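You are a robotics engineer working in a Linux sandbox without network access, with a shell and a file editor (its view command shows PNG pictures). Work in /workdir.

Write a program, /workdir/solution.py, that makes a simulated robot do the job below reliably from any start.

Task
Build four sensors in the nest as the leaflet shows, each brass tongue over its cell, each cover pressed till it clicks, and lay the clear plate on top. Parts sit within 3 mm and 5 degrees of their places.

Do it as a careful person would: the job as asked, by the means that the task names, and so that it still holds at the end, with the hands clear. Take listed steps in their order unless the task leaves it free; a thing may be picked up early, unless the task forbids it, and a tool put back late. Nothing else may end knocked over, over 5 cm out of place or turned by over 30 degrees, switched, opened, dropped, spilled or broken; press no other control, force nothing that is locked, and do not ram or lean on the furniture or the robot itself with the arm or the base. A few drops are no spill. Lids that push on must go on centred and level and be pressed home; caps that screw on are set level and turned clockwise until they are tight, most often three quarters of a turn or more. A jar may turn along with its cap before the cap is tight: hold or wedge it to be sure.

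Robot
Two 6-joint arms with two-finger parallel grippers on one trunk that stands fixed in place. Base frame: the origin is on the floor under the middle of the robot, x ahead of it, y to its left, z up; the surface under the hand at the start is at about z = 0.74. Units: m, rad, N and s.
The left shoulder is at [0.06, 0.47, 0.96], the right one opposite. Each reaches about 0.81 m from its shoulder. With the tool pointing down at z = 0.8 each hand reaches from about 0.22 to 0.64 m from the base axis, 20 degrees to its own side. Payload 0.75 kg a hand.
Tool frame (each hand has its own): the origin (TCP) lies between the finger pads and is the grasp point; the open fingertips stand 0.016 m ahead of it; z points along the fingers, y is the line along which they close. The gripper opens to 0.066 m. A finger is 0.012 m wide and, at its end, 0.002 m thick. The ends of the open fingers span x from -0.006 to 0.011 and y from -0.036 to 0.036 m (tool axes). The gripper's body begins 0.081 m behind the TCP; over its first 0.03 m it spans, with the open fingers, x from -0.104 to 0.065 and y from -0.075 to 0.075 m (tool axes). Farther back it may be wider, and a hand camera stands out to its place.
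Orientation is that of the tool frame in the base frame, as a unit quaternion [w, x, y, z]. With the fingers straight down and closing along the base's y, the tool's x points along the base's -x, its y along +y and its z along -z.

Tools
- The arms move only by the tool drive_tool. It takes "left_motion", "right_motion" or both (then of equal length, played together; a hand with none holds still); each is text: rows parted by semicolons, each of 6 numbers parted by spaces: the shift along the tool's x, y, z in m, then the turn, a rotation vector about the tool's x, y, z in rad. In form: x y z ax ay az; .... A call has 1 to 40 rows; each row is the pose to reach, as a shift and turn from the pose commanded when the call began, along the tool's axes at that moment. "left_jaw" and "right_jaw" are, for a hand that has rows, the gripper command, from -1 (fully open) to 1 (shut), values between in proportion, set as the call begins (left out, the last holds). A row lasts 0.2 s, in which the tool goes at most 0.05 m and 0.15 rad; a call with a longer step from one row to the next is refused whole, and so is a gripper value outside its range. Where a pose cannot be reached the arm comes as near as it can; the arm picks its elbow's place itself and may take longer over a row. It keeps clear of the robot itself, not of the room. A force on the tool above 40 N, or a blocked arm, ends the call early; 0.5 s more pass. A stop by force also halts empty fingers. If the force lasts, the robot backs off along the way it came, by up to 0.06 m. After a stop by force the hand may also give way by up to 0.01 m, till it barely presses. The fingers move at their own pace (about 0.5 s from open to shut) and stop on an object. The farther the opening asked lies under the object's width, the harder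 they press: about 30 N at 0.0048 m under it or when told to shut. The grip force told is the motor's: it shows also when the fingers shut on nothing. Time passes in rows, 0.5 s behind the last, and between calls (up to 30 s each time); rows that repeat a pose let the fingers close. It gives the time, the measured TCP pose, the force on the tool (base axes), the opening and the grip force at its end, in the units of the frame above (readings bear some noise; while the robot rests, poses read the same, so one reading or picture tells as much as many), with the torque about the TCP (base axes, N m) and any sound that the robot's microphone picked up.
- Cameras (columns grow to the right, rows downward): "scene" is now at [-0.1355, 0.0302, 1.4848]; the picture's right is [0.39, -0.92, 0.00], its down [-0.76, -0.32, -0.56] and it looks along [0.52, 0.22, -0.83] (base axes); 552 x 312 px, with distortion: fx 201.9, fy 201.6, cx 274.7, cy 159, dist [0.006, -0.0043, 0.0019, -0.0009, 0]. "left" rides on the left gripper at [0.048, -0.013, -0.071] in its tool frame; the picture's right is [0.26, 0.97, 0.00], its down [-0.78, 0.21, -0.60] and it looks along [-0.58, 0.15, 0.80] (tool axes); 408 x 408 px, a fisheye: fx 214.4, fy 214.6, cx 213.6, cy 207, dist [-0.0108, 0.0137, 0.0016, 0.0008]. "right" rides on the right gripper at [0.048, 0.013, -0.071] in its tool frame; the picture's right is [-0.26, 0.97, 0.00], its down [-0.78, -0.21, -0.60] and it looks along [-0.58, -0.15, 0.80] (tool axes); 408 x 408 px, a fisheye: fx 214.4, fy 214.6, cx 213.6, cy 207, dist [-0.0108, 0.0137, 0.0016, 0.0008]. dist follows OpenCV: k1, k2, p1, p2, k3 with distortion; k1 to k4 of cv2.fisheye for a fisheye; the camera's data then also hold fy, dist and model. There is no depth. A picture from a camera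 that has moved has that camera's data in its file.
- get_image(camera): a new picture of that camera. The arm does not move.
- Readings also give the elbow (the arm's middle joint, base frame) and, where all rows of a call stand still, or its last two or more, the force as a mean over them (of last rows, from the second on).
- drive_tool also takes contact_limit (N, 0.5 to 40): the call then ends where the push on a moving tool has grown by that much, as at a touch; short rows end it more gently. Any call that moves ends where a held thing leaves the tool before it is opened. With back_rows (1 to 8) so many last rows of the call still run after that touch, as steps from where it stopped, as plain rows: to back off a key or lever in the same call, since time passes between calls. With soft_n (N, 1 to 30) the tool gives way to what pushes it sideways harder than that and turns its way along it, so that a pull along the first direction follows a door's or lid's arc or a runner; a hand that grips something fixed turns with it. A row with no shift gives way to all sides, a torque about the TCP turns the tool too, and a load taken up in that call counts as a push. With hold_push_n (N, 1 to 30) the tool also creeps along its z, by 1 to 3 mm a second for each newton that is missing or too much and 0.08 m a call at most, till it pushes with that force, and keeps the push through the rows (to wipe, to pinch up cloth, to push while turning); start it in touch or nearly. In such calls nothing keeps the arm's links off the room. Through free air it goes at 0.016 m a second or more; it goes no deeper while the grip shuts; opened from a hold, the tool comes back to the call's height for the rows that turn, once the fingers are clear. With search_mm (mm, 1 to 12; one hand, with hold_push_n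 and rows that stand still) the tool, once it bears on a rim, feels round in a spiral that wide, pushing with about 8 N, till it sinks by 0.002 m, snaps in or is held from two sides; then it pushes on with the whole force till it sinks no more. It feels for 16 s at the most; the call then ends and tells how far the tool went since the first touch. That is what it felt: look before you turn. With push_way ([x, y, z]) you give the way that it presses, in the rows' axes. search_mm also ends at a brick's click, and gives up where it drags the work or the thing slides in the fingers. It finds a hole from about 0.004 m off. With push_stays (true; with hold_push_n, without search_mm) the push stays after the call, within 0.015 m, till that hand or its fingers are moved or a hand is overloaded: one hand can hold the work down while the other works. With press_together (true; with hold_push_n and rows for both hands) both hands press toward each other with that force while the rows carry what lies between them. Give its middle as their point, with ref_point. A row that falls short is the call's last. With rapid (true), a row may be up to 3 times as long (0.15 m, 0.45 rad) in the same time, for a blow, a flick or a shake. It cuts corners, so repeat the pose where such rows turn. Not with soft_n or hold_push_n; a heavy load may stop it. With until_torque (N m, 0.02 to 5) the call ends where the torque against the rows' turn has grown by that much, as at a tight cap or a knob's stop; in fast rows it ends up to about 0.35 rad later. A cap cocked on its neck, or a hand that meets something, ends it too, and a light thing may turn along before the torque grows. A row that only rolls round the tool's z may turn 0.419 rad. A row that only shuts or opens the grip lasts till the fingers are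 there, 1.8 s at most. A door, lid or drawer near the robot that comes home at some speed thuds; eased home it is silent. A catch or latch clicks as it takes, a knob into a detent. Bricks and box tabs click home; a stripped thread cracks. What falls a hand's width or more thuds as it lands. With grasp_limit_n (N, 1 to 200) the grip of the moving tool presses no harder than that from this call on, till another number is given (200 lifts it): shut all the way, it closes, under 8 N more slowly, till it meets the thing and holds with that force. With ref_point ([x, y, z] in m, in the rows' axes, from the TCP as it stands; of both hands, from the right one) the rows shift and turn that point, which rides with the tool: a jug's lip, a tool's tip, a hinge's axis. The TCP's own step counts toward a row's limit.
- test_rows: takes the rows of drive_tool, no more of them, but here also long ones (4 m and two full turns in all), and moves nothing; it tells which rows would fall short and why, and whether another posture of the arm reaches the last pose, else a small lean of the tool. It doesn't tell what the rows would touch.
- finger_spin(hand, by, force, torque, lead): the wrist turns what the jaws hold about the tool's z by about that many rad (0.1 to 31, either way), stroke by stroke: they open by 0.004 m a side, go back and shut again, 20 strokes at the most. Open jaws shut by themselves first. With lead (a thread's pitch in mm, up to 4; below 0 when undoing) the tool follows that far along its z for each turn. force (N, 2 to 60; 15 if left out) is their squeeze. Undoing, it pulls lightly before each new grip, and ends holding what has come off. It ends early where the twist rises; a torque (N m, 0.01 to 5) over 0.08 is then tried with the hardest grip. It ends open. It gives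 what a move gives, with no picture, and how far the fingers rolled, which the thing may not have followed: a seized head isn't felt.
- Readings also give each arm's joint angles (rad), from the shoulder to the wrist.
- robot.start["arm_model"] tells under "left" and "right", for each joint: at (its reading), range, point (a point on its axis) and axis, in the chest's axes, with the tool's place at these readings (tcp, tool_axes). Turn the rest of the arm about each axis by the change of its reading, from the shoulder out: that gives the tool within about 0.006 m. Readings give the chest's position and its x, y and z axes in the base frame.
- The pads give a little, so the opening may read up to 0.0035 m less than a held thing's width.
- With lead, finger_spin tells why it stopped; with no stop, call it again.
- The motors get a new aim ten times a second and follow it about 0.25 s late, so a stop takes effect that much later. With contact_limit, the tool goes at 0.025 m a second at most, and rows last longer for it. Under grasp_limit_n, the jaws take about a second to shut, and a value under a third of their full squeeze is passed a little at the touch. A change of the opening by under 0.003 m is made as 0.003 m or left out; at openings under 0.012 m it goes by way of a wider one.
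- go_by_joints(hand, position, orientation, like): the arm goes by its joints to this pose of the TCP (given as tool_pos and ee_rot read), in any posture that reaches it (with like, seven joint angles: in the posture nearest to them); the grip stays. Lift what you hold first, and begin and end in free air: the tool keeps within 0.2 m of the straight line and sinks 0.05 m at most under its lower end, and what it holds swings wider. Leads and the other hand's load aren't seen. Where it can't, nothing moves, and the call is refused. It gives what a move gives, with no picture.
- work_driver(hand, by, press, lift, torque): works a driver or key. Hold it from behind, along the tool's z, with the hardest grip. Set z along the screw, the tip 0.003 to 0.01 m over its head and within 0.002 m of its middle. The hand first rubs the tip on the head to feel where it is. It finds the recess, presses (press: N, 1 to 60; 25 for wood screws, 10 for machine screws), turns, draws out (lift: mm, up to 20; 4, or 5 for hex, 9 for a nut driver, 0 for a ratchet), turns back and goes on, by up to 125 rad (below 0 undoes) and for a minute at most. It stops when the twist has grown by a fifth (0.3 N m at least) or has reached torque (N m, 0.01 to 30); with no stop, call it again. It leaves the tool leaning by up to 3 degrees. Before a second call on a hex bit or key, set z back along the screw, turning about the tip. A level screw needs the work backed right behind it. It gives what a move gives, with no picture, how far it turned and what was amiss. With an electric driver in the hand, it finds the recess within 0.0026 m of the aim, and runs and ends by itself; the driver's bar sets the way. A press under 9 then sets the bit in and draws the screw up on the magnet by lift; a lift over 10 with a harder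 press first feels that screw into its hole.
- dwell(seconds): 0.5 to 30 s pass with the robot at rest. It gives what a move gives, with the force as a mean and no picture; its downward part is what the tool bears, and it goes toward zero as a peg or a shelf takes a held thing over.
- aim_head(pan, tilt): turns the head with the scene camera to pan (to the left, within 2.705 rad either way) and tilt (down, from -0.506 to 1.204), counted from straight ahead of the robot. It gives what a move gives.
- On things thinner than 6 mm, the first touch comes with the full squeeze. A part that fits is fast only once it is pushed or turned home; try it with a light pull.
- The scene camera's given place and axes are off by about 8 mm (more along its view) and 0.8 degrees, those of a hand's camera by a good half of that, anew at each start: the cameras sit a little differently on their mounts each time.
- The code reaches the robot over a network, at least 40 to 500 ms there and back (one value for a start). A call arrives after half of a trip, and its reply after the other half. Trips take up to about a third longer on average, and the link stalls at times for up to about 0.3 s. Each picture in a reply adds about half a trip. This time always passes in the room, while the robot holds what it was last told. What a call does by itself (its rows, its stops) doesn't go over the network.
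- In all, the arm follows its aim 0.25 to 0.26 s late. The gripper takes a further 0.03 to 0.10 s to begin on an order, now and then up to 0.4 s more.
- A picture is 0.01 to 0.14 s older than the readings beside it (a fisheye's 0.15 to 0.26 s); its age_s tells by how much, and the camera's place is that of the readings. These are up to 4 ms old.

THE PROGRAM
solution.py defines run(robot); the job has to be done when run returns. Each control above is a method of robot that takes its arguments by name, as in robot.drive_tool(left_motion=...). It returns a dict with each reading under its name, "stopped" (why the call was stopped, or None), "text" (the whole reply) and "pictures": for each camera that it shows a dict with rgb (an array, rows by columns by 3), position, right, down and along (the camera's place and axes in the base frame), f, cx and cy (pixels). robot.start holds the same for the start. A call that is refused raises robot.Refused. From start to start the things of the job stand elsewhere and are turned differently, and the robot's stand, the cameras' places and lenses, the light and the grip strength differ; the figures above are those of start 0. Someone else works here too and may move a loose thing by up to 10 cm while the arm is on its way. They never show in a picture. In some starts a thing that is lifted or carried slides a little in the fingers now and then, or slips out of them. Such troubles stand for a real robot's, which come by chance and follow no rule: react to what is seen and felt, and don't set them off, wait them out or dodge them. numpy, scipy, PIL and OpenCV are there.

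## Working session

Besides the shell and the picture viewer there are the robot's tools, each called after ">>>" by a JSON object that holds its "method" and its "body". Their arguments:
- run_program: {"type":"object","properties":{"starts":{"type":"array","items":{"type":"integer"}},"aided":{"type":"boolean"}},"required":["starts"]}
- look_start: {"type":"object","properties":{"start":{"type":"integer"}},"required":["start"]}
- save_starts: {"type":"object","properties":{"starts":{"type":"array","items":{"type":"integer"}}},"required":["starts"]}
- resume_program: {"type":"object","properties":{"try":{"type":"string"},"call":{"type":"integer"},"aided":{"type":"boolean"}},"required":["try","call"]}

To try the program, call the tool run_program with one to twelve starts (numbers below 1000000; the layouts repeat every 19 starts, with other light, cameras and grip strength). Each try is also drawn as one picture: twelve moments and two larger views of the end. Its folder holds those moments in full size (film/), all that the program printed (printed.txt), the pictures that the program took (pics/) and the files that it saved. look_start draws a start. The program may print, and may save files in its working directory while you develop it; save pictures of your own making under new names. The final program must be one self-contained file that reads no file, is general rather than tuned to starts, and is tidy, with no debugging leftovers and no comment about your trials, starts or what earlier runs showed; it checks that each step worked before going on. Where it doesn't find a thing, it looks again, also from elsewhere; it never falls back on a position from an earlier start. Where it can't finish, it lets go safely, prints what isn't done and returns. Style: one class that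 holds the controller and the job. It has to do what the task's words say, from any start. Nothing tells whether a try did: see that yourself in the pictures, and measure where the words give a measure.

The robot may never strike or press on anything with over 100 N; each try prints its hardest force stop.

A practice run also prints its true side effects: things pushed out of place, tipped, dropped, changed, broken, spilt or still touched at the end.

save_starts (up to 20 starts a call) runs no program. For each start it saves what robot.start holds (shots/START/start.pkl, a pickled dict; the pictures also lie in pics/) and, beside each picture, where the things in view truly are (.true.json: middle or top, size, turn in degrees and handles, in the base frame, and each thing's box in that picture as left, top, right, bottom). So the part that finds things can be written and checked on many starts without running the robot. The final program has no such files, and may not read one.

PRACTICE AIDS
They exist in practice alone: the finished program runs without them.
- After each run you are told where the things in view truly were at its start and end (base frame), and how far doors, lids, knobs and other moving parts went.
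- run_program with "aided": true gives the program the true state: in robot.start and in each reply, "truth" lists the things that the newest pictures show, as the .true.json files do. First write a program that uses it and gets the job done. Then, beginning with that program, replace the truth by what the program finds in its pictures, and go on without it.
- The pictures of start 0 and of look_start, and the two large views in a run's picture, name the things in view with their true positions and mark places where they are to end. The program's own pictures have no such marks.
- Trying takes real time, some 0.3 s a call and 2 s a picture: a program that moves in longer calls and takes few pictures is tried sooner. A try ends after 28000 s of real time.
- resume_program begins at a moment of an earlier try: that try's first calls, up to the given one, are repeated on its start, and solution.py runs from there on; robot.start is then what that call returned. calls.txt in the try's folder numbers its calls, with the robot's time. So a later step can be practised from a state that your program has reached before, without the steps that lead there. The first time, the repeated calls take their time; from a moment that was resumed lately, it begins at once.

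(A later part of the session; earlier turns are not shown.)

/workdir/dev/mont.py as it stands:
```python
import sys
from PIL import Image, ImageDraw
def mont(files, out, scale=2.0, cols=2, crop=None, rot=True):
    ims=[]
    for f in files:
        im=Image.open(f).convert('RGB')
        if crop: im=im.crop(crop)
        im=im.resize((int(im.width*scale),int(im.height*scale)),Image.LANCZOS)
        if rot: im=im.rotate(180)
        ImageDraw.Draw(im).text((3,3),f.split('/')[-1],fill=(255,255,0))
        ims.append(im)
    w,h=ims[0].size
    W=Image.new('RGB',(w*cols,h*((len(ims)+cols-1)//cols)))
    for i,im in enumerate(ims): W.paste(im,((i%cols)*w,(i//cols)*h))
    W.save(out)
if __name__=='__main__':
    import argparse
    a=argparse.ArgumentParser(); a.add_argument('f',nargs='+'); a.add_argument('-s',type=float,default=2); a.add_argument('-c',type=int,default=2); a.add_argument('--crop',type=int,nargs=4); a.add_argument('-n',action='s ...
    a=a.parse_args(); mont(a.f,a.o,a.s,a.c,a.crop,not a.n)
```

View /workdir/tmp/m.png

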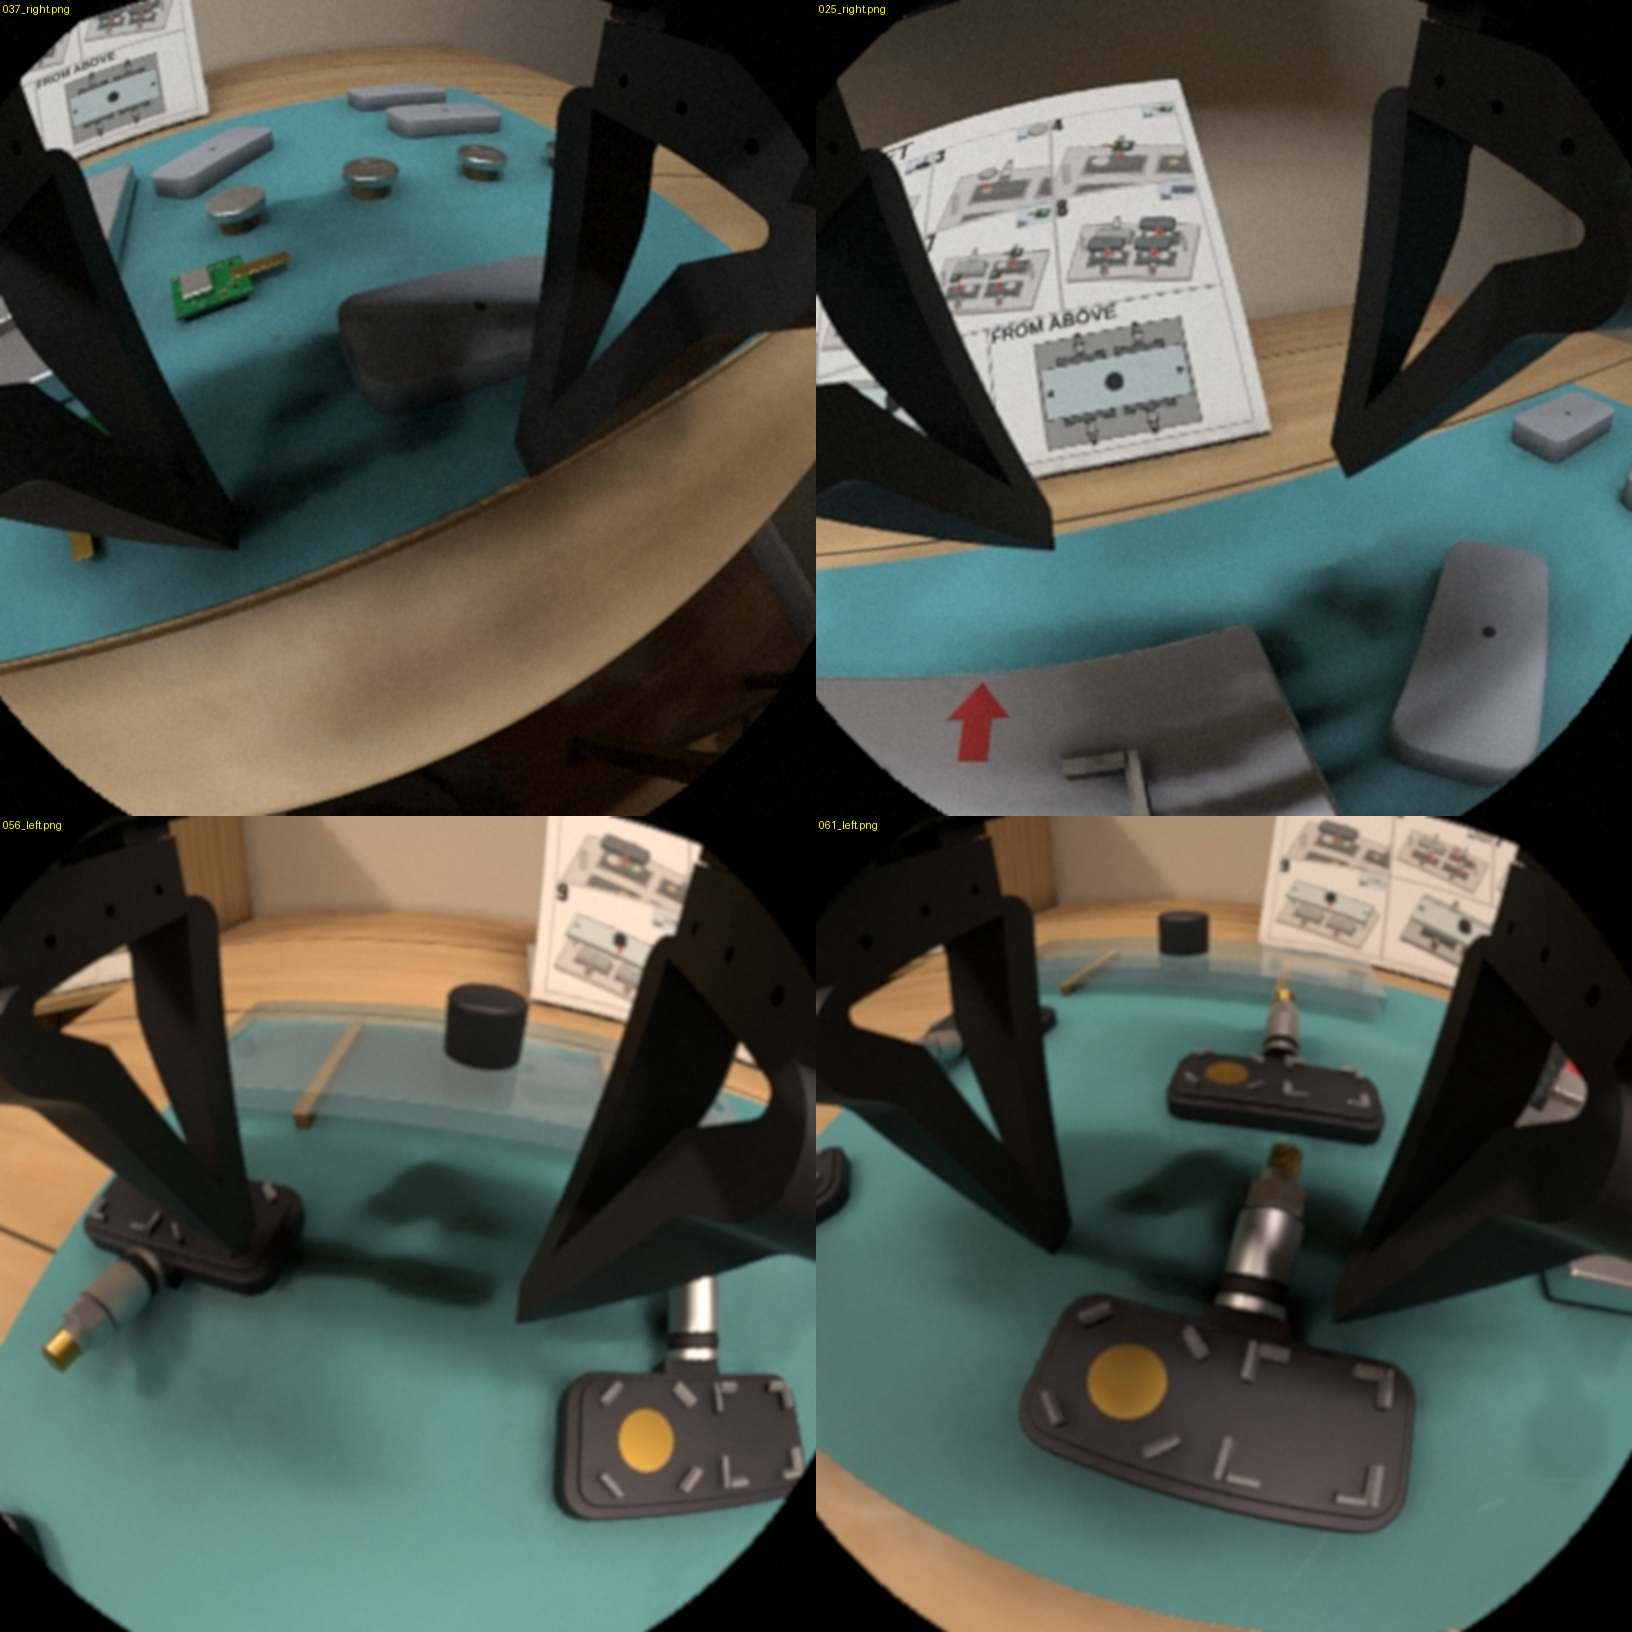

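```bash
cd /workdir
cat > dev/base.py <<'EOF'
import numpy as np, cv2, pickle, time
from scipy.spatial.transform import Rotation as Rot

def q2R(q):
    return Rot.from_quat([q[1], q[2], q[3], q[0]]).as_matrix()
def R2q(R):
    x, y, z, w = Rot.from_matrix(R).as_quat(); return [float(w), float(x), float(y), float(z)]
def rx(a): c, s = np.cos(a), np.sin(a); return np.array([[1, 0, 0], [0, c, -s], [0, s, c]])
def ry(a): c, s = np.cos(a), np.sin(a); return np.array([[c, 0, s], [0, 1, 0], [-s, 0, c]])
def rz(a): c, s = np.cos(a), np.sin(a); return np.array([[c, -s, 0], [s, c, 0], [0, 0, 1]])
def down(yaw=0.0, pitch=0.0, roll=0.0):
    return rz(yaw) @ ry(-pitch) @ rx(roll) @ np.diag([-1., 1., -1.])
def rv(R): return Rot.from_matrix(R).as_rotvec()
SIDE = {'left': -1, 'right': 1}
SH = {h: np.array([0.06, -0.47 * s, 0.96]) for h, s in SIDE.items()}
UP = np.array([0.05955, 0, 0.3]); FORE = 0.3; HAND = 0.1997
T0 = np.array([[0, 0, 1], [0, 1, 0], [-1, 0, 0.]])
def fk(h, q):
    s = SIDE[h]
    R = rz(s * q[0]) @ ry(q[1]); p = SH[h] + R @ UP
    R = R @ ry(q[2] - np.pi / 2); p = p + R[:, 0] * FORE
    R = R @ rx(s * q[3]) @ ry(q[4]) @ rx(s * q[5])
    return p + R[:, 0] * HAND, R @ T0
def ik(h, p, R, reach=0.598):
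    s = SIDE[h]; w = p - R[:, 2] * HAND - SH[h]
    d = np.linalg.norm(w); a = np.linalg.norm(UP)
    if d > reach: return None
    az = np.arctan2(w[1], w[0]); el = np.arctan2(w[2], np.hypot(w[0], w[1]))
    e1 = el + np.arccos((a * a + d * d - FORE ** 2) / (2 * a * d))
    e2 = el - np.arccos((FORE ** 2 + d * d - a * a) / (2 * FORE * d))
    q1 = np.arctan2(UP[2], UP[0]) - e1; q2 = -e2 - q1 + np.pi / 2
    M = (rz(az) @ ry(-e2)).T @ R @ T0.T
    q4 = np.arccos(np.clip(M[0, 0], -1, 1)); q3 = np.arctan2(M[1, 0], -M[2, 0]); q5 = np.arctan2(M[0, 1], M[0, 2])
    return np.array([s * az, q1, q2, s * q3, q4, s * q5])

class Ex:
    def __init__(s, robot):
        s.r = robot; s.last = robot.start; s.log = []; s.moves = []; s.verbose = True
        s.cmd = {h: s.pose(h) for h in SIDE}
    def pose(s, h):
        return np.array(s.last[h + '_tool_pos']), q2R(s.last[h + '_ee_rot'])
    def joints(s, h):
        return np.delete(np.array(s.last[h + '_joint angles']), 2)
    def rows(s, h, poses, jaw=None, tag='', **kw):
        while poses:
            part, poses = poses[:40], poses[40:]
            p0, R0 = s.cmd[h]
            for p, R in part: assert ik(h, p, R, 0.602) is not None, 'reach'
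            rows = [np.r_[R0.T @ (p - p0), rv(R0.T @ R)] for p, R in part]
            a = {h + '_motion': '; '.join(' '.join('%.6f' % v for v in r) for r in rows)}
            if jaw is not None: a[h + '_jaw'] = jaw
            s.last = s.r.drive_tool(**a, **kw)
            p, R = s.cmd[h] = part[-1]
            pm, Rm = s.pose(h)
            s.moves.append(dict(tag=tag, h=h, cmd=(p, R), n=len(part), last={k: v for k, v in s.last.items() if k not in ('pictures', 'truth')}))
            if s.last['stopped']: s.cmd[h] = (pm, Rm); poses = []
            if s.verbose or s.last['stopped']:
                print(tag, h, np.round(p, 4), 'err', np.round((pm - p) * 1e3, 1), 'deg', np.round(np.degrees(rv(Rm @ R.T)), 2), 'F', s.last[h + '_ft_force'], 'gap', s.last[h + '_finger_gap'], s.last['stopped'] or '', 'clk', s.last['clock'])
        return s.last
    def move(s, h, p=None, R=None, jaw=None, step=0.04, hold=0, **kw):
        p0, R0 = s.cmd[h]
        p = p0 if p is None else np.array(p, float); R = R0 if R is None else R
        return s.movej(h, ik(h, p, R), jaw, step, hold, **kw)
    def movej(s, h, q, jaw=None, step=0.04, hold=0, n=1, **kw):
        q0 = ik(h, *s.cmd[h], 0.606)
        while True:
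            P = [fk(h, q0 + (q - q0) * i / n) for i in range(n + 1)]
            if all(np.linalg.norm(b[0] - a[0]) <= step and np.linalg.norm(rv(a[1].T @ b[1])) < 0.14 for a, b in zip(P, P[1:])): break
            n += 1
        return s.rows(h, P[1:] + [P[-1]] * hold, jaw, **kw)
    def snap(s, cam, tag=''):
        r = s.r.get_image(camera=cam)
        s.log.append(dict(tag=tag, cam=cam, pic=r['pictures'][cam], cmd=dict(s.cmd), last={k: v for k, v in s.last.items() if k != 'pictures'}, truth=r.get('truth')))
        return r
    def save(s):
        pickle.dump(s.log, open('log.pkl', 'wb')); pickle.dump(s.moves, open('moves.pkl', 'wb'))
EOF
python3 - <<'EOF'
import sys; sys.path.insert(0,'/workdir/dev')
from base import *
np.set_printoptions(precision=4,suppress=True,linewidth=160)
for s in (0,1,5,9):
    d=pickle.load(open(f'/workdir/shots/{s}/start.pkl','rb'))
    for h in SIDE:
        m=d['arm_model'][h]; q=np.delete(np.array(m['at']),2)
        p,R=fk(h,q)
        print(h,(p-[0,0,0.96]-m['tcp'])*1e3,np.degrees(rv(R@np.array(m['tool_axes']))),(p-d[h+'_tool_pos'])*1e3,ik(h,p,R)-q, d['chest position'])
        c=d['pictures'][h]; Rc=np.c_[c['right'],c['down'],c['along']]
        print('   cam', R.T@(c['position']-d[h+'_tool_pos']), (R.T@Rc).T.ravel(), c['f'],c['cx'],c['cy'],c['dist'])
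L=pickle.load(open('/workdir/runs/003_start0/log.pkl','rb'))
for l in L[::3]:
    h=l['cam']; q=np.delete(np.array(l['last'][h+'_joint angles']),2); p,R=fk(h,q)
    print(q,(p-l['last'][h+'_tool_pos'])*1e3,np.degrees(rv(R@q2R(l['last'][h+'_ee_rot']).T)))
print(L[1]['last']['text'][-300:])
EOF
```

```text
left [-0.0019  0.0403 -0.0302] [ 0.0026  0.044  -0.0429] [-0.0019 -0.3597  0.0698] [ 0. -0. -0. -0.  0.  0.] [-0.0002, -0.0001, 0.96]
   cam [ 0.0484 -0.0137 -0.0711] [ 0.2581  0.9662  0.0005 -0.7744  0.2071 -0.5979 -0.5777  0.1539  0.8016] 214.4 213.6 207.0 [-0.0108  0.0137  0.0016  0.0008]
right [-0.116   0.0389  0.0473] [0.003  0.0478 0.0429] [-0.416   0.0389  0.0473] [ 0.  0. -0. -0.  0.  0.] [-0.0002, -0.0001, 0.96]
   cam [ 0.048   0.0129 -0.0701] [-0.2556  0.9668 -0.0004 -0.7747 -0.2051 -0.5981 -0.5782 -0.1526  0.8014] 214.4 213.6 207.0 [-0.0108  0.0137  0.0016  0.0008]
left [-0.1464 -0.0374  0.0235] [-0.0045  0.0503 -0.0468] [-0.3464  0.0626  0.1235] [ 0. -0.  0. -0. -0.  0.] [0.0, -0.0, 0.9601]
   cam [ 0.0493 -0.0121 -0.0712] [ 0.2562  0.9666 -0.001  -0.7752  0.2049 -0.5976 -0.5775  0.1538  0.8018] 214.4 213.6 207.0 [-0.0108  0.0137  0.0016  0.0008]
right [-0.0613 -0.07   -0.0039] [-0.0039  0.0429  0.0439] [-0.0613 -0.07   -0.0039] [ 0.  0. -0.  0.  0.  0.] [0.0, -0.0, 0.9601]
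   cam [ 0.0482  0.0125 -0.07  ] [-0.2573  0.9664 -0.0013 -0.7752 -0.2071 -0.597  -0.5772 -0.1525  0.8023] 214.4 213.6 207.0 [-0.0108  0.0137  0.0016  0.0008]
left [-0.101  -0.0116 -0.0283] [ 0.0045  0.0501 -0.0454] [-0.001  -0.0116 -0.0283] [ 0.  0.  0.  0. -0.  0.] [-0.0001, 0.0, 0.9601]
   cam [ 0.048  -0.0136 -0.0708] [ 0.2573  0.9664  0.001  -0.7751  0.2072 -0.5969 -0.577   0.1528  0.8023] 214.4 213.6 207.0 [-0.0108  0.0137  0.0016  0.0008]
right [-0.0786  0.0643  0.0937] [0.0013 0.0417 0.0492] [-0.0786 -0.2357  0.1937] [ 0.  0. -0.  0.  0.  0.] [-0.0001, 0.0, 0.9601]
   cam [ 0.0469  0.0123 -0.0685] [-0.2563  0.9666  0.0006 -0.7754 -0.2052 -0.5973 -0.5772 -0.1534  0.802 ] 214.4 213.6 207.0 [-0.0108  0.0137  0.0016  0.0008]
left [-0.1206 -0.0405 -0.0271] [-0.001   0.0478 -0.0525] [-0.2206 -0.1405  0.0729] [-0.  0. -0. -0.  0.  0.] [-0.0001, -0.0001, 0.9601]
   cam [ 0.0491 -0.0123 -0.0712] [ 0.2568  0.9664 -0.0013 -0.7752  0.2052 -0.5974 -0.5771  0.1544  0.802 ] 214.4 213.6 207.0 [-0.0108  0.0137  0.0016  0.0008]
right [-0.0256 -0.0022  0.0679] [0.005  0.0448 0.0503] [ 0.0744 -0.0022  0.0679] [ 0.  0. -0. -0.  0.  0.] [-0.0001, -0.0001, 0.9601]
   cam [ 0.0479  0.0126 -0.07  ] [-0.257   0.9665 -0.0011 -0.7752 -0.2068 -0.5969 -0.5771 -0.1525  0.8022] 214.4 213.6 207.0 [-0.0108  0.0137  0.0016  0.0008]
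[ 0.689  0.323  1.646 -0.524  0.773  0.993] [ 0.065   0.5006 -0.1657] [0.0865 0.0652 0.0496]
[ 0.506  0.834  1.178 -0.384  0.59   0.653] [-0.035  -0.6612  0.5532] [-0.0429 -0.0183  0.0194]
[ 0.618  0.993  1.049 -0.492  0.607  0.84 ] [0.3436 0.3546 0.1638] [ 0.0292 -0.0816  0.0167]
[ 0.829  0.885  1.087 -0.583  0.82   1.121] [-0.3331  0.6542  0.025 ] [0.0461 0.0033 0.0917]
[ 0.897  1.059  0.89  -0.651  0.853  1.225] [ 0.0862  0.2423 -0.176 ] [0.062  0.0875 0.0084]
[ 1.194  0.271  2.065 -0.021  0.789  1.321] [0.0673 0.2259 0.1547] [-0.0466  0.0372 -0.0129]
[0.6   0.436 2.051 0.005 0.639 0.627] [-0.5004  0.101   0.2219] [ 0.0314  0.0565 -0.0578]
ght_joint angles: [0.681, 0.021, 0.0, 1.592, 0.002, 1.55, 0.679]
right_elbow: [0.111, -0.4278, 1.2589]
left joints allow a turn about the tool's z of: [3.316, -2.618]
chest position: [-0.0002, -0.0001, 0.96]
chest axes: [[1.0, 0.0, 0.0], [0.0, 1.0, 0.0], [0.0, 0.0, 1.0]]
head pan, tilt: [0.4, 0.976]
```

```bash
cd /workdir; cat dev/base.py > solution.py; cat >> solution.py <<'EOF'

def run(robot):
    e = Ex(robot); h = 'left'
    def txt(r): print('\n'.join(l for l in r['text'].split('\n') if not l.startswith(('right_', 'chest', 'head'))))
    txt(robot.test_rows(left_motion='0 0 0.02 0 0 0; -0.6 0 0.02 0 0 0'))
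    p, R = np.array([0.42, 0.15, 0.88]), down(0)
    r = robot.go_by_joints(hand='left', position=list(p), orientation=R2q(R)); txt(r); e.last = r
    e.cmd[h] = (p, R)
    r = e.move(h, hold=3); r = robot.dwell(seconds=3); txt(r)
    e.verbose = False
    for k, (p, R) in enumerate((([0.42, 0.15, 0.88], down(0)), ([0.49, 0.0, 0.87], down(-0.8, 0.45)), ([0.33, 0.33, 0.86], down(1.0)))):
        q0 = ik(h, np.array(p), R)
        e.movej(h, q0, tag='go')
        for a in list(range(0, 9)) + list(range(8, -9, -1)) + list(range(-8, 1)):
            e.movej(h, q0 + 0.004 * a, tag='f%d' % k)
        for a in (8, -8, 4, -4, 10, 0):
            e.movej(h, q0 + 0.004 * a, tag='g%d' % k)
            e.movej(h, q0 + 0.004 * a, tag='g%d' % k, hold=5)
    e.verbose = True
    e.move('right', [0.3, -0.4, 1.0], down(0))
    c = np.array([0.457, 0.038, 0.765])
    for yaw, pitch, d in ((0, 0, .14), (0, 0, .07), (-0.8, 0, .14), (-0.8, 0, .07), (-1.6, 0, .1), (-0.8, 0.3, .1), (0.8, 0, .1), (1.6, 0, .1), (1.6, -0.5, .08), (1.6, -0.5, .14), (-2.4, 0, .1), (-3.1, -0.3, .08), (-3.1, -0.5, .12), (-0.8, -0.4, .12)):
        R = down(yaw, pitch); al = R @ np.array([-0.577, 0.153, 0.802])
        for off in ([0, 0.03, 0], [-0.03, 0.06, 0], [-0.06, 0.09, 0], [-0.08, 0.12, 0]):
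            p = c + off - al * (d + 0.02)
            p[2] = max(p[2], 0.845)
            q = ik(h, p, R)
            if q is not None and abs(q[5]) < 3.0: break
        else: print('skip', yaw, pitch, d); continue
        e.move(h, p, R, hold=2); e.snap(h, 'nest')
    e.save()
EOF
```

```text
(no output)
```

>>> {"method": "run_program", "body": {"starts": [0], "aided": true}}

```text
start 0: the program ran to its end; ended at 186 s after 177 calls; force stops 0; side effects: none; picture: runs/004_start0/film.png
truly, at the start (base frame, m): sensor nest middle [0.457, 0.038, 0.779], turned -88.0 degrees; sensor shell middle [0.347, 0.238, 0.763], turned -92.0 degrees; button cell middle [0.437, -0.138, 0.761], turned -88.0 degrees; radio module middle [0.394, -0.13, 0.755], turned 93.0 degrees; sensor shell middle [0.322, 0.389, 0.763], turned 139.0 degrees; button cell middle [0.439, -0.196, 0.761], turned -88.0 degrees; radio module middle [0.298, 0.075, 0.755], turned -21.0 degrees; sensor shell middle [0.452, 0.243, 0.763], turned -86.0 degrees; button cell middle [0.44, -0.254, 0.761], turned -88.0 degrees; radio module middle [0.334, -0.077, 0.755], turned 4.0 degrees; sensor shell middle [0.447, 0.388, 0.763], turned 90.0 degrees; button cell middle [0.442, -0.312, 0.761], turned -88.0 degrees; radio module middle [0.461, -0.352, 0.755], turned -172.0 degrees; weight plate middle [0.56, 0.31, 0.776], turned -88.0 degrees; snap cover middle [0.513, -0.134, 0.757], turned -48.0 degrees; snap cover middle [0.516, -0.276, 0.757], turned -88.0 degrees
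truly, at the end (base frame, m): sensor nest middle [0.457, 0.038, 0.779], turned -88.0 degrees; sensor shell middle [0.347, 0.238, 0.763], turned -92.0 degrees; button cell middle [0.437, -0.138, 0.761], turned -88.0 degrees; radio module middle [0.394, -0.13, 0.755], turned 93.0 degrees; sensor shell middle [0.322, 0.389, 0.763], turned 139.0 degrees; button cell middle [0.439, -0.196, 0.761], turned -88.0 degrees; radio module middle [0.298, 0.075, 0.755], turned -21.0 degrees; sensor shell middle [0.452, 0.243, 0.763], turned -86.0 degrees; button cell middle [0.44, -0.254, 0.761], turned -88.0 degrees; radio module middle [0.334, -0.077, 0.755], turned 4.0 degrees; sensor shell middle [0.447, 0.388, 0.763], turned 90.0 degrees; button cell middle [0.442, -0.312, 0.761], turned -88.0 degrees; radio module middle [0.461, -0.352, 0.755], turned -172.0 degrees; weight plate middle [0.56, 0.31, 0.776], turned -88.0 degrees; snap cover middle [0.513, -0.134, 0.757], turned -48.0 degrees; snap cover middle [0.516, -0.276, 0.757], turned -88.0 degrees
_tool_pos: [0.4181, 0.1498, 0.8766]
left_ee_rot: [-0.003, 0.001, 1.0, 0.002]
left_ft_force: [1.2, -2.2, 3.7]
left_wrist_torque: [0.01, 0.09, 0.09]
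left_finger_gap: 0.0659
left_gripper_force: 0.1
left_joint angles: [0.73, 0.534, 0.0, 1.419, 0.002, 1.197, 0.726]
left_elbow: [0.2119, 0.3341, 1.188]
 left [0.42 0.15 0.88] err [-1.8  0.3 -4.8] deg [ 0.34  0.34 -0.11] F [-0.1, 0.3, 3.1] gap 0.0659  clk 2.6
clock: 6.1
left_tool_pos: [0.418, 0.1507, 0.8747]
left_ee_rot: [-0.004, 0.001, 1.0, 0.004]
left_ft_force: [-0.7, 1.0, 3.0]
left_mean force: [-0.63, 0.47, 2.47]
left_wrist_torque: [-0.04, 0.03, -0.04]
left_finger_gap: 0.0659
left_gripper_force: 0.1
left_joint angles: [0.728, 0.536, 0.0, 1.422, 0.0, 1.197, 0.726]
left_elbow: [0.213, 0.3342, 1.1869]
 right [ 0.3 -0.4  1. ] err [ 0.9  1.1 -0.2] deg [ 0.46  0.23 -0.11] F [6.6, 2.3, 2.2] gap 0.0659  clk 147.9
 left [0.3647 0.0435 0.8933] err [-2.9  4.9 -9.9] deg [1.15 0.8  0.34] F [-9.8, 11.4, 0.0] gap 0.0659  clk 150.5
 left [0.4051 0.0542 0.845 ] err [-4.6  4.8 -9.6] deg [1.26 1.03 0.34] F [-10.2, 11.4, 1.9] gap 0.0659  clk 152.0
 left [0.3751 0.1172 0.8933] err [ -3.8   1.2 -15.9] deg [1.6  1.44 0.15] F [6.1, -9.8, -3.2] gap 0.0659  clk 154.3
 left [0.4109 0.0957 0.845 ] err [-6.6  4.5 -8.2] deg [1.21 1.1  0.04] F [-9.1, 8.5, 1.4] gap 0.0659  clk 155.8
 left [0.4407 0.1377 0.8612] err [ -4.3   1.4 -18.6] deg [1.32 1.6  0.29] F [10.3, -10.3, -2.5] gap 0.0659  clk 158.1
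 left [0.3779 0.1231 0.845 ] err [ -0.2   4.4 -15.2] deg [ 1.44  1.22 -0.13] F [7.6, -7.9, -4.3] gap 0.0659  clk 160.7
 left [0.4219 0.0055 0.8612] err [ -0.3   5.  -11.9] deg [ 1.24  0.9  -0.15] F [-6.2, 8.4, 1.2] gap 0.0659  clk 164.3
 left [0.4474 0.0293 0.8612] err [ -2.9   0.8 -18.7] deg [ 1.36  1.24 -0.7 ] F [9.1, -11.6, 0.0] gap 0.0659  clk 166.6
 left [0.4726 0.0563 0.863 ] err [ -4.2   3.5 -23. ] deg [ 1.8   1.92 -0.15] F [12.9, -10.6, -3.6] gap 0.0659  clk 168.7
 left [0.482  0.0492 0.9219] err [ -6.3   3.4 -29.4] deg [ 1.88  2.39 -0.6 ] F [-1.1, 1.4, -5.7] gap 0.0659  clk 170.2
 left [0.4957 0.1283 0.8612] err [ -3.    4.2 -10.7] deg [0.84 1.31 0.58] F [-7.9, 6.3, 1.6] gap 0.0659  clk 177.3
 left [0.4878 0.0846 0.8587] err [ -2.3   5.4 -22.7] deg [1.48 1.82 0.63] F [11.7, -12.3, -3.6] gap 0.0659  clk 179.6
 left [0.4732 0.0901 0.9023] err [ -0.7   2.8 -21.5] deg [1.6  1.5  0.04] F [10.5, -10.2, -2.1] gap 0.0659  clk 181.1
 left [0.3903 0.1051 0.8999] err [-3.9  1.3 -9.1] deg [ 1.09  0.85 -0.56] F [-13.2, 14.7, -1.1] gap 0.0659  clk 186.1
```

```bash
cd /workdir; head -c 1200 runs/004_start0/printed.txt; python3 - <<'EOF'
import sys; sys.path.insert(0,'/workdir/dev')
from base import *
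np.set_printoptions(precision=1,suppress=True,linewidth=160)
M=pickle.load(open('/workdir/runs/004_start0/moves.pkl','rb'))
try:
    import matplotlib; print('mpl')
except Exception as e: print(e)
for k in (0,1):
  q0=None
  for i,m in enumerate(M):
    if m['tag'] in ('f%d'%k,'g%d'%k):
        qc=ik('left',*m['cmd'],.606); l=m['last']; q=np.delete(np.array(l['left_joint angles']),2)
        if q0 is None: q0=qc; print(np.round(q0,3).tolist())
        if k==1 and m['tag'][0]=='f' and i%2: continue
        print(m['tag'],m['n'],'%4.0f'%((qc-q0)[0]*1e3),np.round((q-q0)*1e3).astype(int),(np.array(l['left_tool_pos'])-fk('left',q0)[0])*1e3,l['clock'])
EOF
```

```text
left hand would fall short: row 2 (row 2: the arm is stretched; short by 0.49 m and 0.0 rad; no clear posture reaches the last pose from here)
clock: 1.2
left_tool_pos: [0.4181, 0.1498, 0.8766]
left_ee_rot: [-0.003, 0.001, 1.0, 0.002]
left_ft_force: [1.2, -2.2, 3.7]
left_wrist_torque: [0.01, 0.09, 0.09]
left_finger_gap: 0.0659
left_gripper_force: 0.1
left_joint angles: [0.73, 0.534, 0.0, 1.419, 0.002, 1.197, 0.726]
left_elbow: [0.2119, 0.3341, 1.188]
 left [0.42 0.15 0.88] err [-1.8  0.3 -4.8] deg [ 0.34  0.34 -0.11] F [-0.1, 0.3, 3.1] gap 0.0659  clk 2.6
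clock: 6.1
left_tool_pos: [0.418, 0.1507, 0.8747]
left_ee_rot: [-0.004, 0.001, 1.0, 0.004]
left_ft_force: [-0.7, 1.0, 3.0]
left_mean force: [-0.63, 0.47, 2.47]
left_wrist_torque: [-0.04, 0.03, -0.04]
left_finger_gap: 0.0659
left_gripper_force: 0.1
left_joint angles: [0.728, 0.536, 0.0, 1.422, 0.0, 1.197, 0.726]
left_elbow: [0.213, 0.3342, 1.1869]
 right [ 0.3 -0.4  1. ] err [ 0.9  1.1 -0.2] deg [ 0.46  0.23 -0.11] F [6.6, 2.3, 2.2] gap 0.0659  clk 147.9
 left [0.3647 0.0435 0.8933] err [-2.9  4.9 -9.9] deg [1.15 0.8  0.34] F [-9.8, 11.4, 0.0] gap 0.0659  clk 150.5
 left [0.4051 0.0542 0.845 ] err [-4.6  4.8 -9.6] deg [1.26 1.03 0.No module named 'matplotlib'
[0.727, 0.527, 1.418, 0.0, 1.197, 0.727]
f0 1    0 [ 1  9  4  0  0 -1] [-2.1  0.8 -5.6] 7.7
f0 1    4 [ 1 11 11  2  4 -1] [-5.   3.  -8.8] 8.6
f0 1    8 [ 1 14 13  7  4 -1] [ -6.1   2.5 -10.4] 9.4
f0 1   12 [ 4 18 17 14  9  4] [ -9.6   1.8 -12.5] 10.2
f0 1   16 [10 21 22 16 11 10] [-13.3   1.6 -16.1] 11.0
f0 1   20 [15 26 22 16 18 15] [-16.5   1.  -18.9] 11.8
f0 1   24 [17 30 27 26 21 15] [-20.    1.1 -21.4] 12.5
f0 1   28 [22 33 34 26 21 20] [-23.6   1.2 -24.5] 13.3
f0 1   32 [27 37 39 28 28 27] [-28.5   1.3 -27.9] 14.1
f0 1   32 [27 38 41 30 26 27] [-28.9   1.  -28.3] 14.9
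f0 1   28 [27 38 41 30 26 27] [-28.9   1.  -28.3] 15.7
f0 1   24 [27 38 39 26 30 27] [-28.5   1.5 -28.3] 16.5
f0 1   20 [27 38 39 21 16 27] [-25.5   0.9 -28.5] 17.3
f0 1   16 [20 38 29 17 13 22] [-20.3   0.5 -26.1] 18.1
f0 1   12 [17 38 24 17 16 20] [-18.5   1.4 -24.9] 18.8
f0 1    8 [11 38 20 10 16  8] [-14.7   2.7 -23.7] 19.6
f0 1    4 [ 8 38 18  9  7  4] [-11.7   3.2 -23.2] 20.4
f0 1    0 [ 6 33 13  0  4  3] [ -8.3   3.4 -19.6] 21.2
f0 1   -4 [-1 30  8  0  2 -3] [ -4.2   3.8 -16.6] 22.0
f0 1   -8 [-1 26  4 -7 -1 -3] [ -1.7   3.5 -14. ] 22.8
f0 1  -12 [ -6  23  -1 -12  -5  -8] [  2.7   4.3 -10.7] 23.8
f0 1  -16 [-10  18  -1 -12 -12 -13] [ 5.3  4.6 -7.9] 24.6
f0 1  -20 [-15  14  -6 -19 -12 -15] [ 9.4  6.  -5.6] 25.3
f0 1  -24 [-20  11 -15 -24 -15 -20] [14.1  6.3 -0.9] 26.1
f0 1  -28 [-25   7 -15 -23 -21 -25] [16.8  7.3  0.7] 26.9
f0 1  -32 [-27   0 -18 -28 -28 -27] [20.1  6.3  5.4] 27.7
f0 1  -32 [-27   0 -18 -30 -29 -27] [20.7  6.5  5.8] 28.5
f0 1  -28 [-27  -2 -18 -30 -29 -27] [20.8  6.6  6. ] 29.3
f0 1  -24 [-27  -2 -18 -26 -26 -27] [19.9  6.4  6. ] 30.1
f0 1  -20 [-27  -2 -18 -17 -19 -27] [17.8  6.6  5.7] 30.8
f0 1  -16 [-24  -2 -15 -14 -12 -24] [14.3  6.1  5. ] 31.6
f0 1  -12 [-20  -2 -10 -12  -7 -22] [11.3  6.1  3.9] 32.4
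f0 1   -8 [-17  -2  -8  -9  -7 -18] [8.9 4.6 3.4] 33.2
f0 1   -4 [ -8   2  -3  -9  -3 -11] [4.7 3.1 0. ] 34.0
f0 1    0 [-6  7 -1  2  4 -8] [ 1.3  2.8 -3.1] 34.8
g0 1   32 [30 42 24 28 37 29] [-27.1  -1.7 -25.5] 35.6
g0 6   32 [30 42 25 28 37 29] [-27.8  -1.6 -26.2] 37.4
g0 2  -32 [-32   0 -18 -24 -21 -31] [20.4  8.7  5.2] 38.4
g0 6  -32 [-32   0 -23 -24 -21 -31] [21.7  7.7  6.7] 40.2
g0 2   16 [11 21 11 14 19 10] [-12.6   0.1 -13.5] 41.2
g0 6   16 [11 23 15 16 19 11] [-13.4   0.6 -14.8] 43.0
g0 1  -16 [-11  19  -1 -14  -7  -6] [ 5.1  5.7 -8.7] 43.8
g0 6  -16 [-11  18  -3 -14  -7  -8] [ 6.1  5.6 -7.9] 45.6
g0 2   40 [36 49 38 40 42 32] [-35.2  -0.6 -32.3] 46.7
g0 6   40 [36 49 41 40 40 36] [-36.    0.1 -33.2] 48.4
g0 2    0 [ 3 37 10  2  7  4] [ -7.4   3.9 -20.2] 49.4
g0 6    0 [ 3 37  6  2  9  3] [ -6.6   3.6 -19. ] 51.2
[0.835, 0.815, 1.001, -0.02, 0.877, 0.044]
f1 1    0 [-4 11 15 -1 10  8] [ -2.7   6.7 -13.5] 54.0
f1 1    8 [ 1 16 15  8 11  8] [ -6.7   4.4 -17.2] 55.7
f1 1   16 [10 28 20 17 24 10] [-15.2   3.2 -27.5] 57.2
f1 1   24 [17 30 30 25 22 19] [-21.4   1.6 -32. ] 58.8
f1 1   32 [25 40 39 30 31 31] [-29.2   2.1 -42.4] 60.5
f1 1   28 [25 44 37 32 39 28] [-30.4   2.8 -44.6] 62.1
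f1 1   20 [24 45 29 25 31 24] [-27.    1.  -41.5] 63.8
f1 1   12 [17 45 25 13 22 21] [-19.9   3.2 -39.5] 65.3
f1 1    4 [10 42 24  1 10  5] [-13.2   4.5 -35.5] 66.9
f1 1   -4 [-1 35 10 -1  3 -2] [ -4.6   5.1 -26.5] 68.5
f1 1  -12 [ -8  31  -4  -8   1 -14] [  2.8   5.5 -18.5] 70.1
f1 1  -20 [-16  21 -11 -17 -13 -23] [11.5  6.  -8.8] 71.7
f1 1  -28 [-23  14 -13 -25 -20 -27] [17.4  8.4 -2.4] 73.4
f1 1  -32 [-30   4 -15 -27 -29 -34] [22.   9.4  5.7] 75.0
f1 1  -24 [-30   4 -15 -25 -17 -34] [21.  10.7  5. ] 76.5
f1 1  -16 [-23   2 -15 -11 -13 -28] [15.9  7.3  4.6] 78.1
f1 1   -8 [-16   2  -6  -4  -4 -21] [8.8 5.7 0.9] 79.8
f1 1    0 [-6 12 -1  1  8 -7] [ 0.8  4.1 -7.7] 81.4
g1 2   32 [27 47 20 34 39 19] [-28.6  -1.  -40.4] 82.3
g1 6   32 [27 47 22 34 39 19] [-29.   -1.  -41.3] 84.1
g1 3  -32 [-30  14 -25 -31 -22 -27] [23.5  9.9  2.3] 85.3
g1 6  -32 [-30  14 -27 -32 -22 -28] [24.2  9.6  3.8] 87.1
g1 2   16 [13 25 17 15 17  8] [-14.3   0.6 -23.3] 88.1
g1 6   16 [13 25 18 15 17 10] [-14.8   1.1 -24.8] 89.9
g1 2  -16 [-16  21   6 -11 -10 -14] [  7.7  10.1 -15. ] 91.0
g1 6  -16 [-16  21   4 -11 -11 -14] [  8.4   9.1 -13.9] 92.8
g1 3   40 [36 44 48 44 41 29] [-39.6  -0.2 -48. ] 94.0
g1 6   40 [36 44 51 46 41 29] [-40.3   0.5 -49.4] 95.8
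g1 2    0 [-1 33 29  3  4  1] [ -7.7   8.9 -31.6] 96.8
g1 6    0 [-1 31 25  3  4  1] [ -7.2   8.6 -30.1] 98.6
```

```bash
cd /workdir; P=runs/004_start0/pics; ls $P/*.png | tr '\n' ' '; F=($(ls $P/1*_left.png)); python3 dev/mont.py ${F[3]} ${F[8]} -s 2.4 -c 2
```

```text
runs/004_start0/pics/000_left.png runs/004_start0/pics/000_right.png runs/004_start0/pics/000_scene.png runs/004_start0/pics/176_left.png runs/004_start0/pics/178_left.png runs/004_start0/pics/180_left.png runs/004_start0/pics/182_left.png runs/004_start0/pics/184_left.png runs/004_start0/pics/187_left.png runs/004_start0/pics/189_left.png runs/004_start0/pics/191_left.png runs/004_start0/pics/193_left.png runs/004_start0/pics/196_left.png runs/004_start0/pics/198_left.png runs/004_start0/pics/201_left.png runs/004_start0/pics/203_left.png runs/004_start0/pics/205_left.png 
```

View /workdir/tmp/m.png

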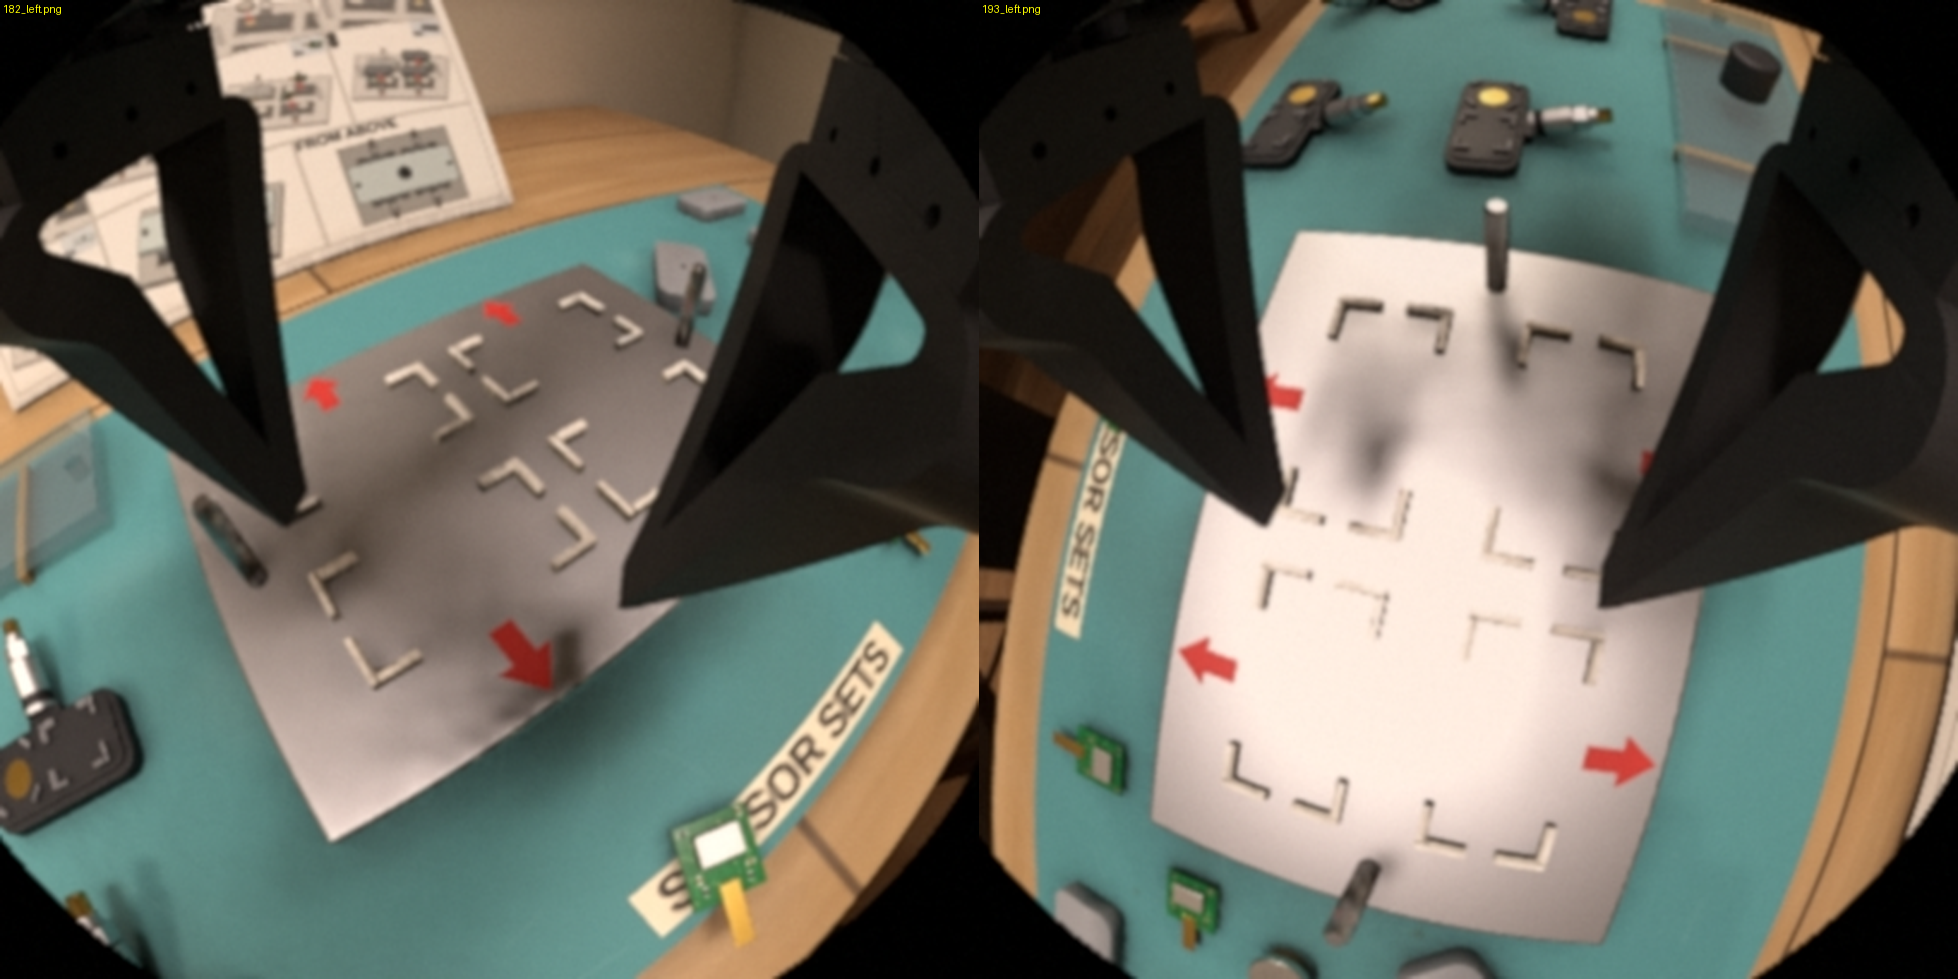

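```bash
cd /workdir; cat > dev/vis0.py <<'EOF'
from base import *
from scipy.spatial import ConvexHull
from scipy.optimize import least_squares
from types import SimpleNamespace as NS
from PIL import Image
np.set_printoptions(precision=4, suppress=True, linewidth=170)
def frame(p=(0, 0, 0), R=np.eye(3)):
    T = np.eye(4); T[:3, :3] = R; T[:3, 3] = p; return T
def inv(T): return frame(-T[:3, :3].T @ T[:3, 3], T[:3, :3].T)
def ap(T, P): return np.asarray(P) @ T[:3, :3].T + T[:3, 3]
def ex(x): return frame(x[:3], Rot.from_rotvec(x[3:]).as_matrix())
def lg(T): return np.r_[T[:3, 3], rv(T[:3, :3])]
def mkview(pic):
    R = np.c_[pic['right'], pic['down'], pic['along']]; u, _, vt = np.linalg.svd(R)
    img = pic['rgb'].astype(np.float32)
    v = NS(T=frame(pic['position'], u @ vt), f=np.array([pic['f'], pic['fy']]), c=np.array([pic['cx'], pic['cy']]), k=np.array(pic['dist']), fish=pic['model'] == 'fisheye', rgb=pic['rgb'], img=img)
    v.free = np.ones(img.shape[:2], bool)
    return v
def project(v, P):
    P = np.atleast_2d(P)
    if v.fish:
        r = np.hypot(P[:, 0], P[:, 1]); th = np.arctan2(r, P[:, 2]); t2 = th * th; k = v.k
        s = th * (1 + t2 * (k[0] + t2 * (k[1] + t2 * (k[2] + t2 * k[3])))) / np.maximum(r, 1e-12)
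        return P[:, :2] * s[:, None] * v.f + v.c
    x, y = (P[:, :2] / np.maximum(P[:, 2:], 1e-3)).T; r2 = x * x + y * y; k = v.k; g = 1 + r2 * (k[0] + r2 * (k[1] + r2 * k[4]))
    return np.c_[x * g + 2 * k[2] * x * y + k[3] * (r2 + 2 * x * x), y * g + k[2] * (r2 + 2 * y * y) + 2 * k[3] * x * y] * v.f + v.c
def rays(v, uv):
    uv = np.atleast_2d(np.asarray(uv, float)); m = (uv - v.c) / v.f
    if v.fish:
        d = np.maximum(np.hypot(*m.T), 1e-9); th = d.copy(); k = v.k
        for _ in range(12):
            t2 = th * th; th = th - 0.8 * (th * (1 + t2 * (k[0] + t2 * (k[1] + t2 * (k[2] + t2 * k[3])))) - d)
        return np.c_[m * (np.sin(th) / d)[:, None], np.cos(th)]
    x = m.copy()
    for _ in range(6): x += (uv - project(v, np.c_[x, np.ones(len(x))])) / v.f
    r = np.c_[x, np.ones(len(x))]; return r / np.linalg.norm(r, axis=1, keepdims=True)
def pnp(v, P, uv, T0):
    r = least_squares(lambda x: (project(v, ap(T0 @ ex(x), P)) - uv).ravel(), np.zeros(6), x_scale=[.01] * 3 + [.1] * 3)
    return T0 @ ex(r.x), np.sqrt(np.mean(r.fun ** 2))
def rectify(v, Tco, xr, yr, z, res):
    xs = np.arange(xr[0], xr[1], res); ys = np.arange(yr[1], yr[0], -res)
    X, Y = np.meshgrid(xs, ys)
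    uv = project(v, ap(Tco, np.c_[X.ravel(), Y.ravel(), np.full(X.size, z)])).astype(np.float32).reshape(*X.shape, 2)
    return cv2.remap(v.rgb, uv[..., 0], uv[..., 1], cv2.INTER_CUBIC)
def grid(im, xr, yr, res, step, lab=2):
    im = np.ascontiguousarray(im); o = im.copy()
    for i in range(int(np.ceil(xr[0] / step)), int(xr[1] / step) + 1):
        u = int(round((i * step - xr[0]) / res)); cv2.line(o, (u, 0), (u, o.shape[0]), (0, 0, 255), 1)
        if i % lab == 0: cv2.putText(im, '%g' % round(i * step * 1e3, 1), (u + 2, 12), 0, 0.4, (255, 255, 0)); cv2.putText(o, '%g' % round(i * step * 1e3, 1), (u + 2, 12), 0, 0.4, (255, 255, 0))
    for i in range(int(np.ceil(yr[0] / step)), int(yr[1] / step) + 1):
        u = int(round((yr[1] - i * step) / res)); cv2.line(o, (0, u), (o.shape[1], u), (0, 0, 255), 1)
        if i % lab == 0: cv2.putText(im, '%g' % round(i * step * 1e3, 1), (2, u - 2), 0, 0.4, (255, 255, 0)); cv2.putText(o, '%g' % round(i * step * 1e3, 1), (2, u - 2), 0, 0.4, (255, 255, 0))
    return cv2.addWeighted(im, 0.75, o, 0.25, 0)
def show(im, name='m'): Image.fromarray(im).save('/workdir/tmp/%s.png' % name)
def loadlog(run): return pickle.load(open('/workdir/runs/%s/log.pkl' % run, 'rb'))
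EOF
cd dev; python3 - <<'EOF'
from vis0 import *
L=loadlog('004_start0'); v=mkview(L[8]['pic'])
def px(x,y): return [407-((x-979+.5)/2.4-.5),407-((y+.5)/2.4-.5)]
uv=np.array([px(1299,231),px(1152,820),px(1601,944)])
# nest frame: x long, yaw -88 -> +x is world -y ; +y is world +x
Tn=frame([0.457,0.038,0.763],rz(np.radians(-88)))
P=np.array([[-.12,-.085,0],[.12,-.085,0],[.12,.085,0]])
print(project(v,ap(inv(v.T)@Tn,P)),uv)
uv=np.r_[uv,[px(1177,650),px(1658,766)]]
def f(x):
    PP=np.r_[P,[[x[6],-x[7],0],[x[6],x[7],0]]]
    return (project(v,ap(inv(v.T)@Tn@ex(x[:6]),PP))-uv).ravel()
r=least_squares(f,np.r_[np.zeros(6),0.045,0.083]); print(r.x,r.fun)
T=inv(v.T)@Tn@ex(r.x[:6])
xr,yr=(-.13,.13),(-.095,.095)
show(grid(rectify(v,T,xr,yr,0,0.0002),xr,yr,0.0002,0.01))
EOF
```

```text
[[273.3291 304.2714]
 [329.678   69.7982]
 [154.4722  13.2542]] [[273.9583 311.0417]
 [335.2083  65.625 ]
 [148.125   13.9583]]
[-0.0041  0.0023  0.0057 -0.0626 -0.0307  0.0113  0.0472  0.0829] [ 0.1542 -0.0661  0.2093 -0.0753 -0.0189  0.2078 -0.2285  0.1974 -0.0959 -0.251 ]
```

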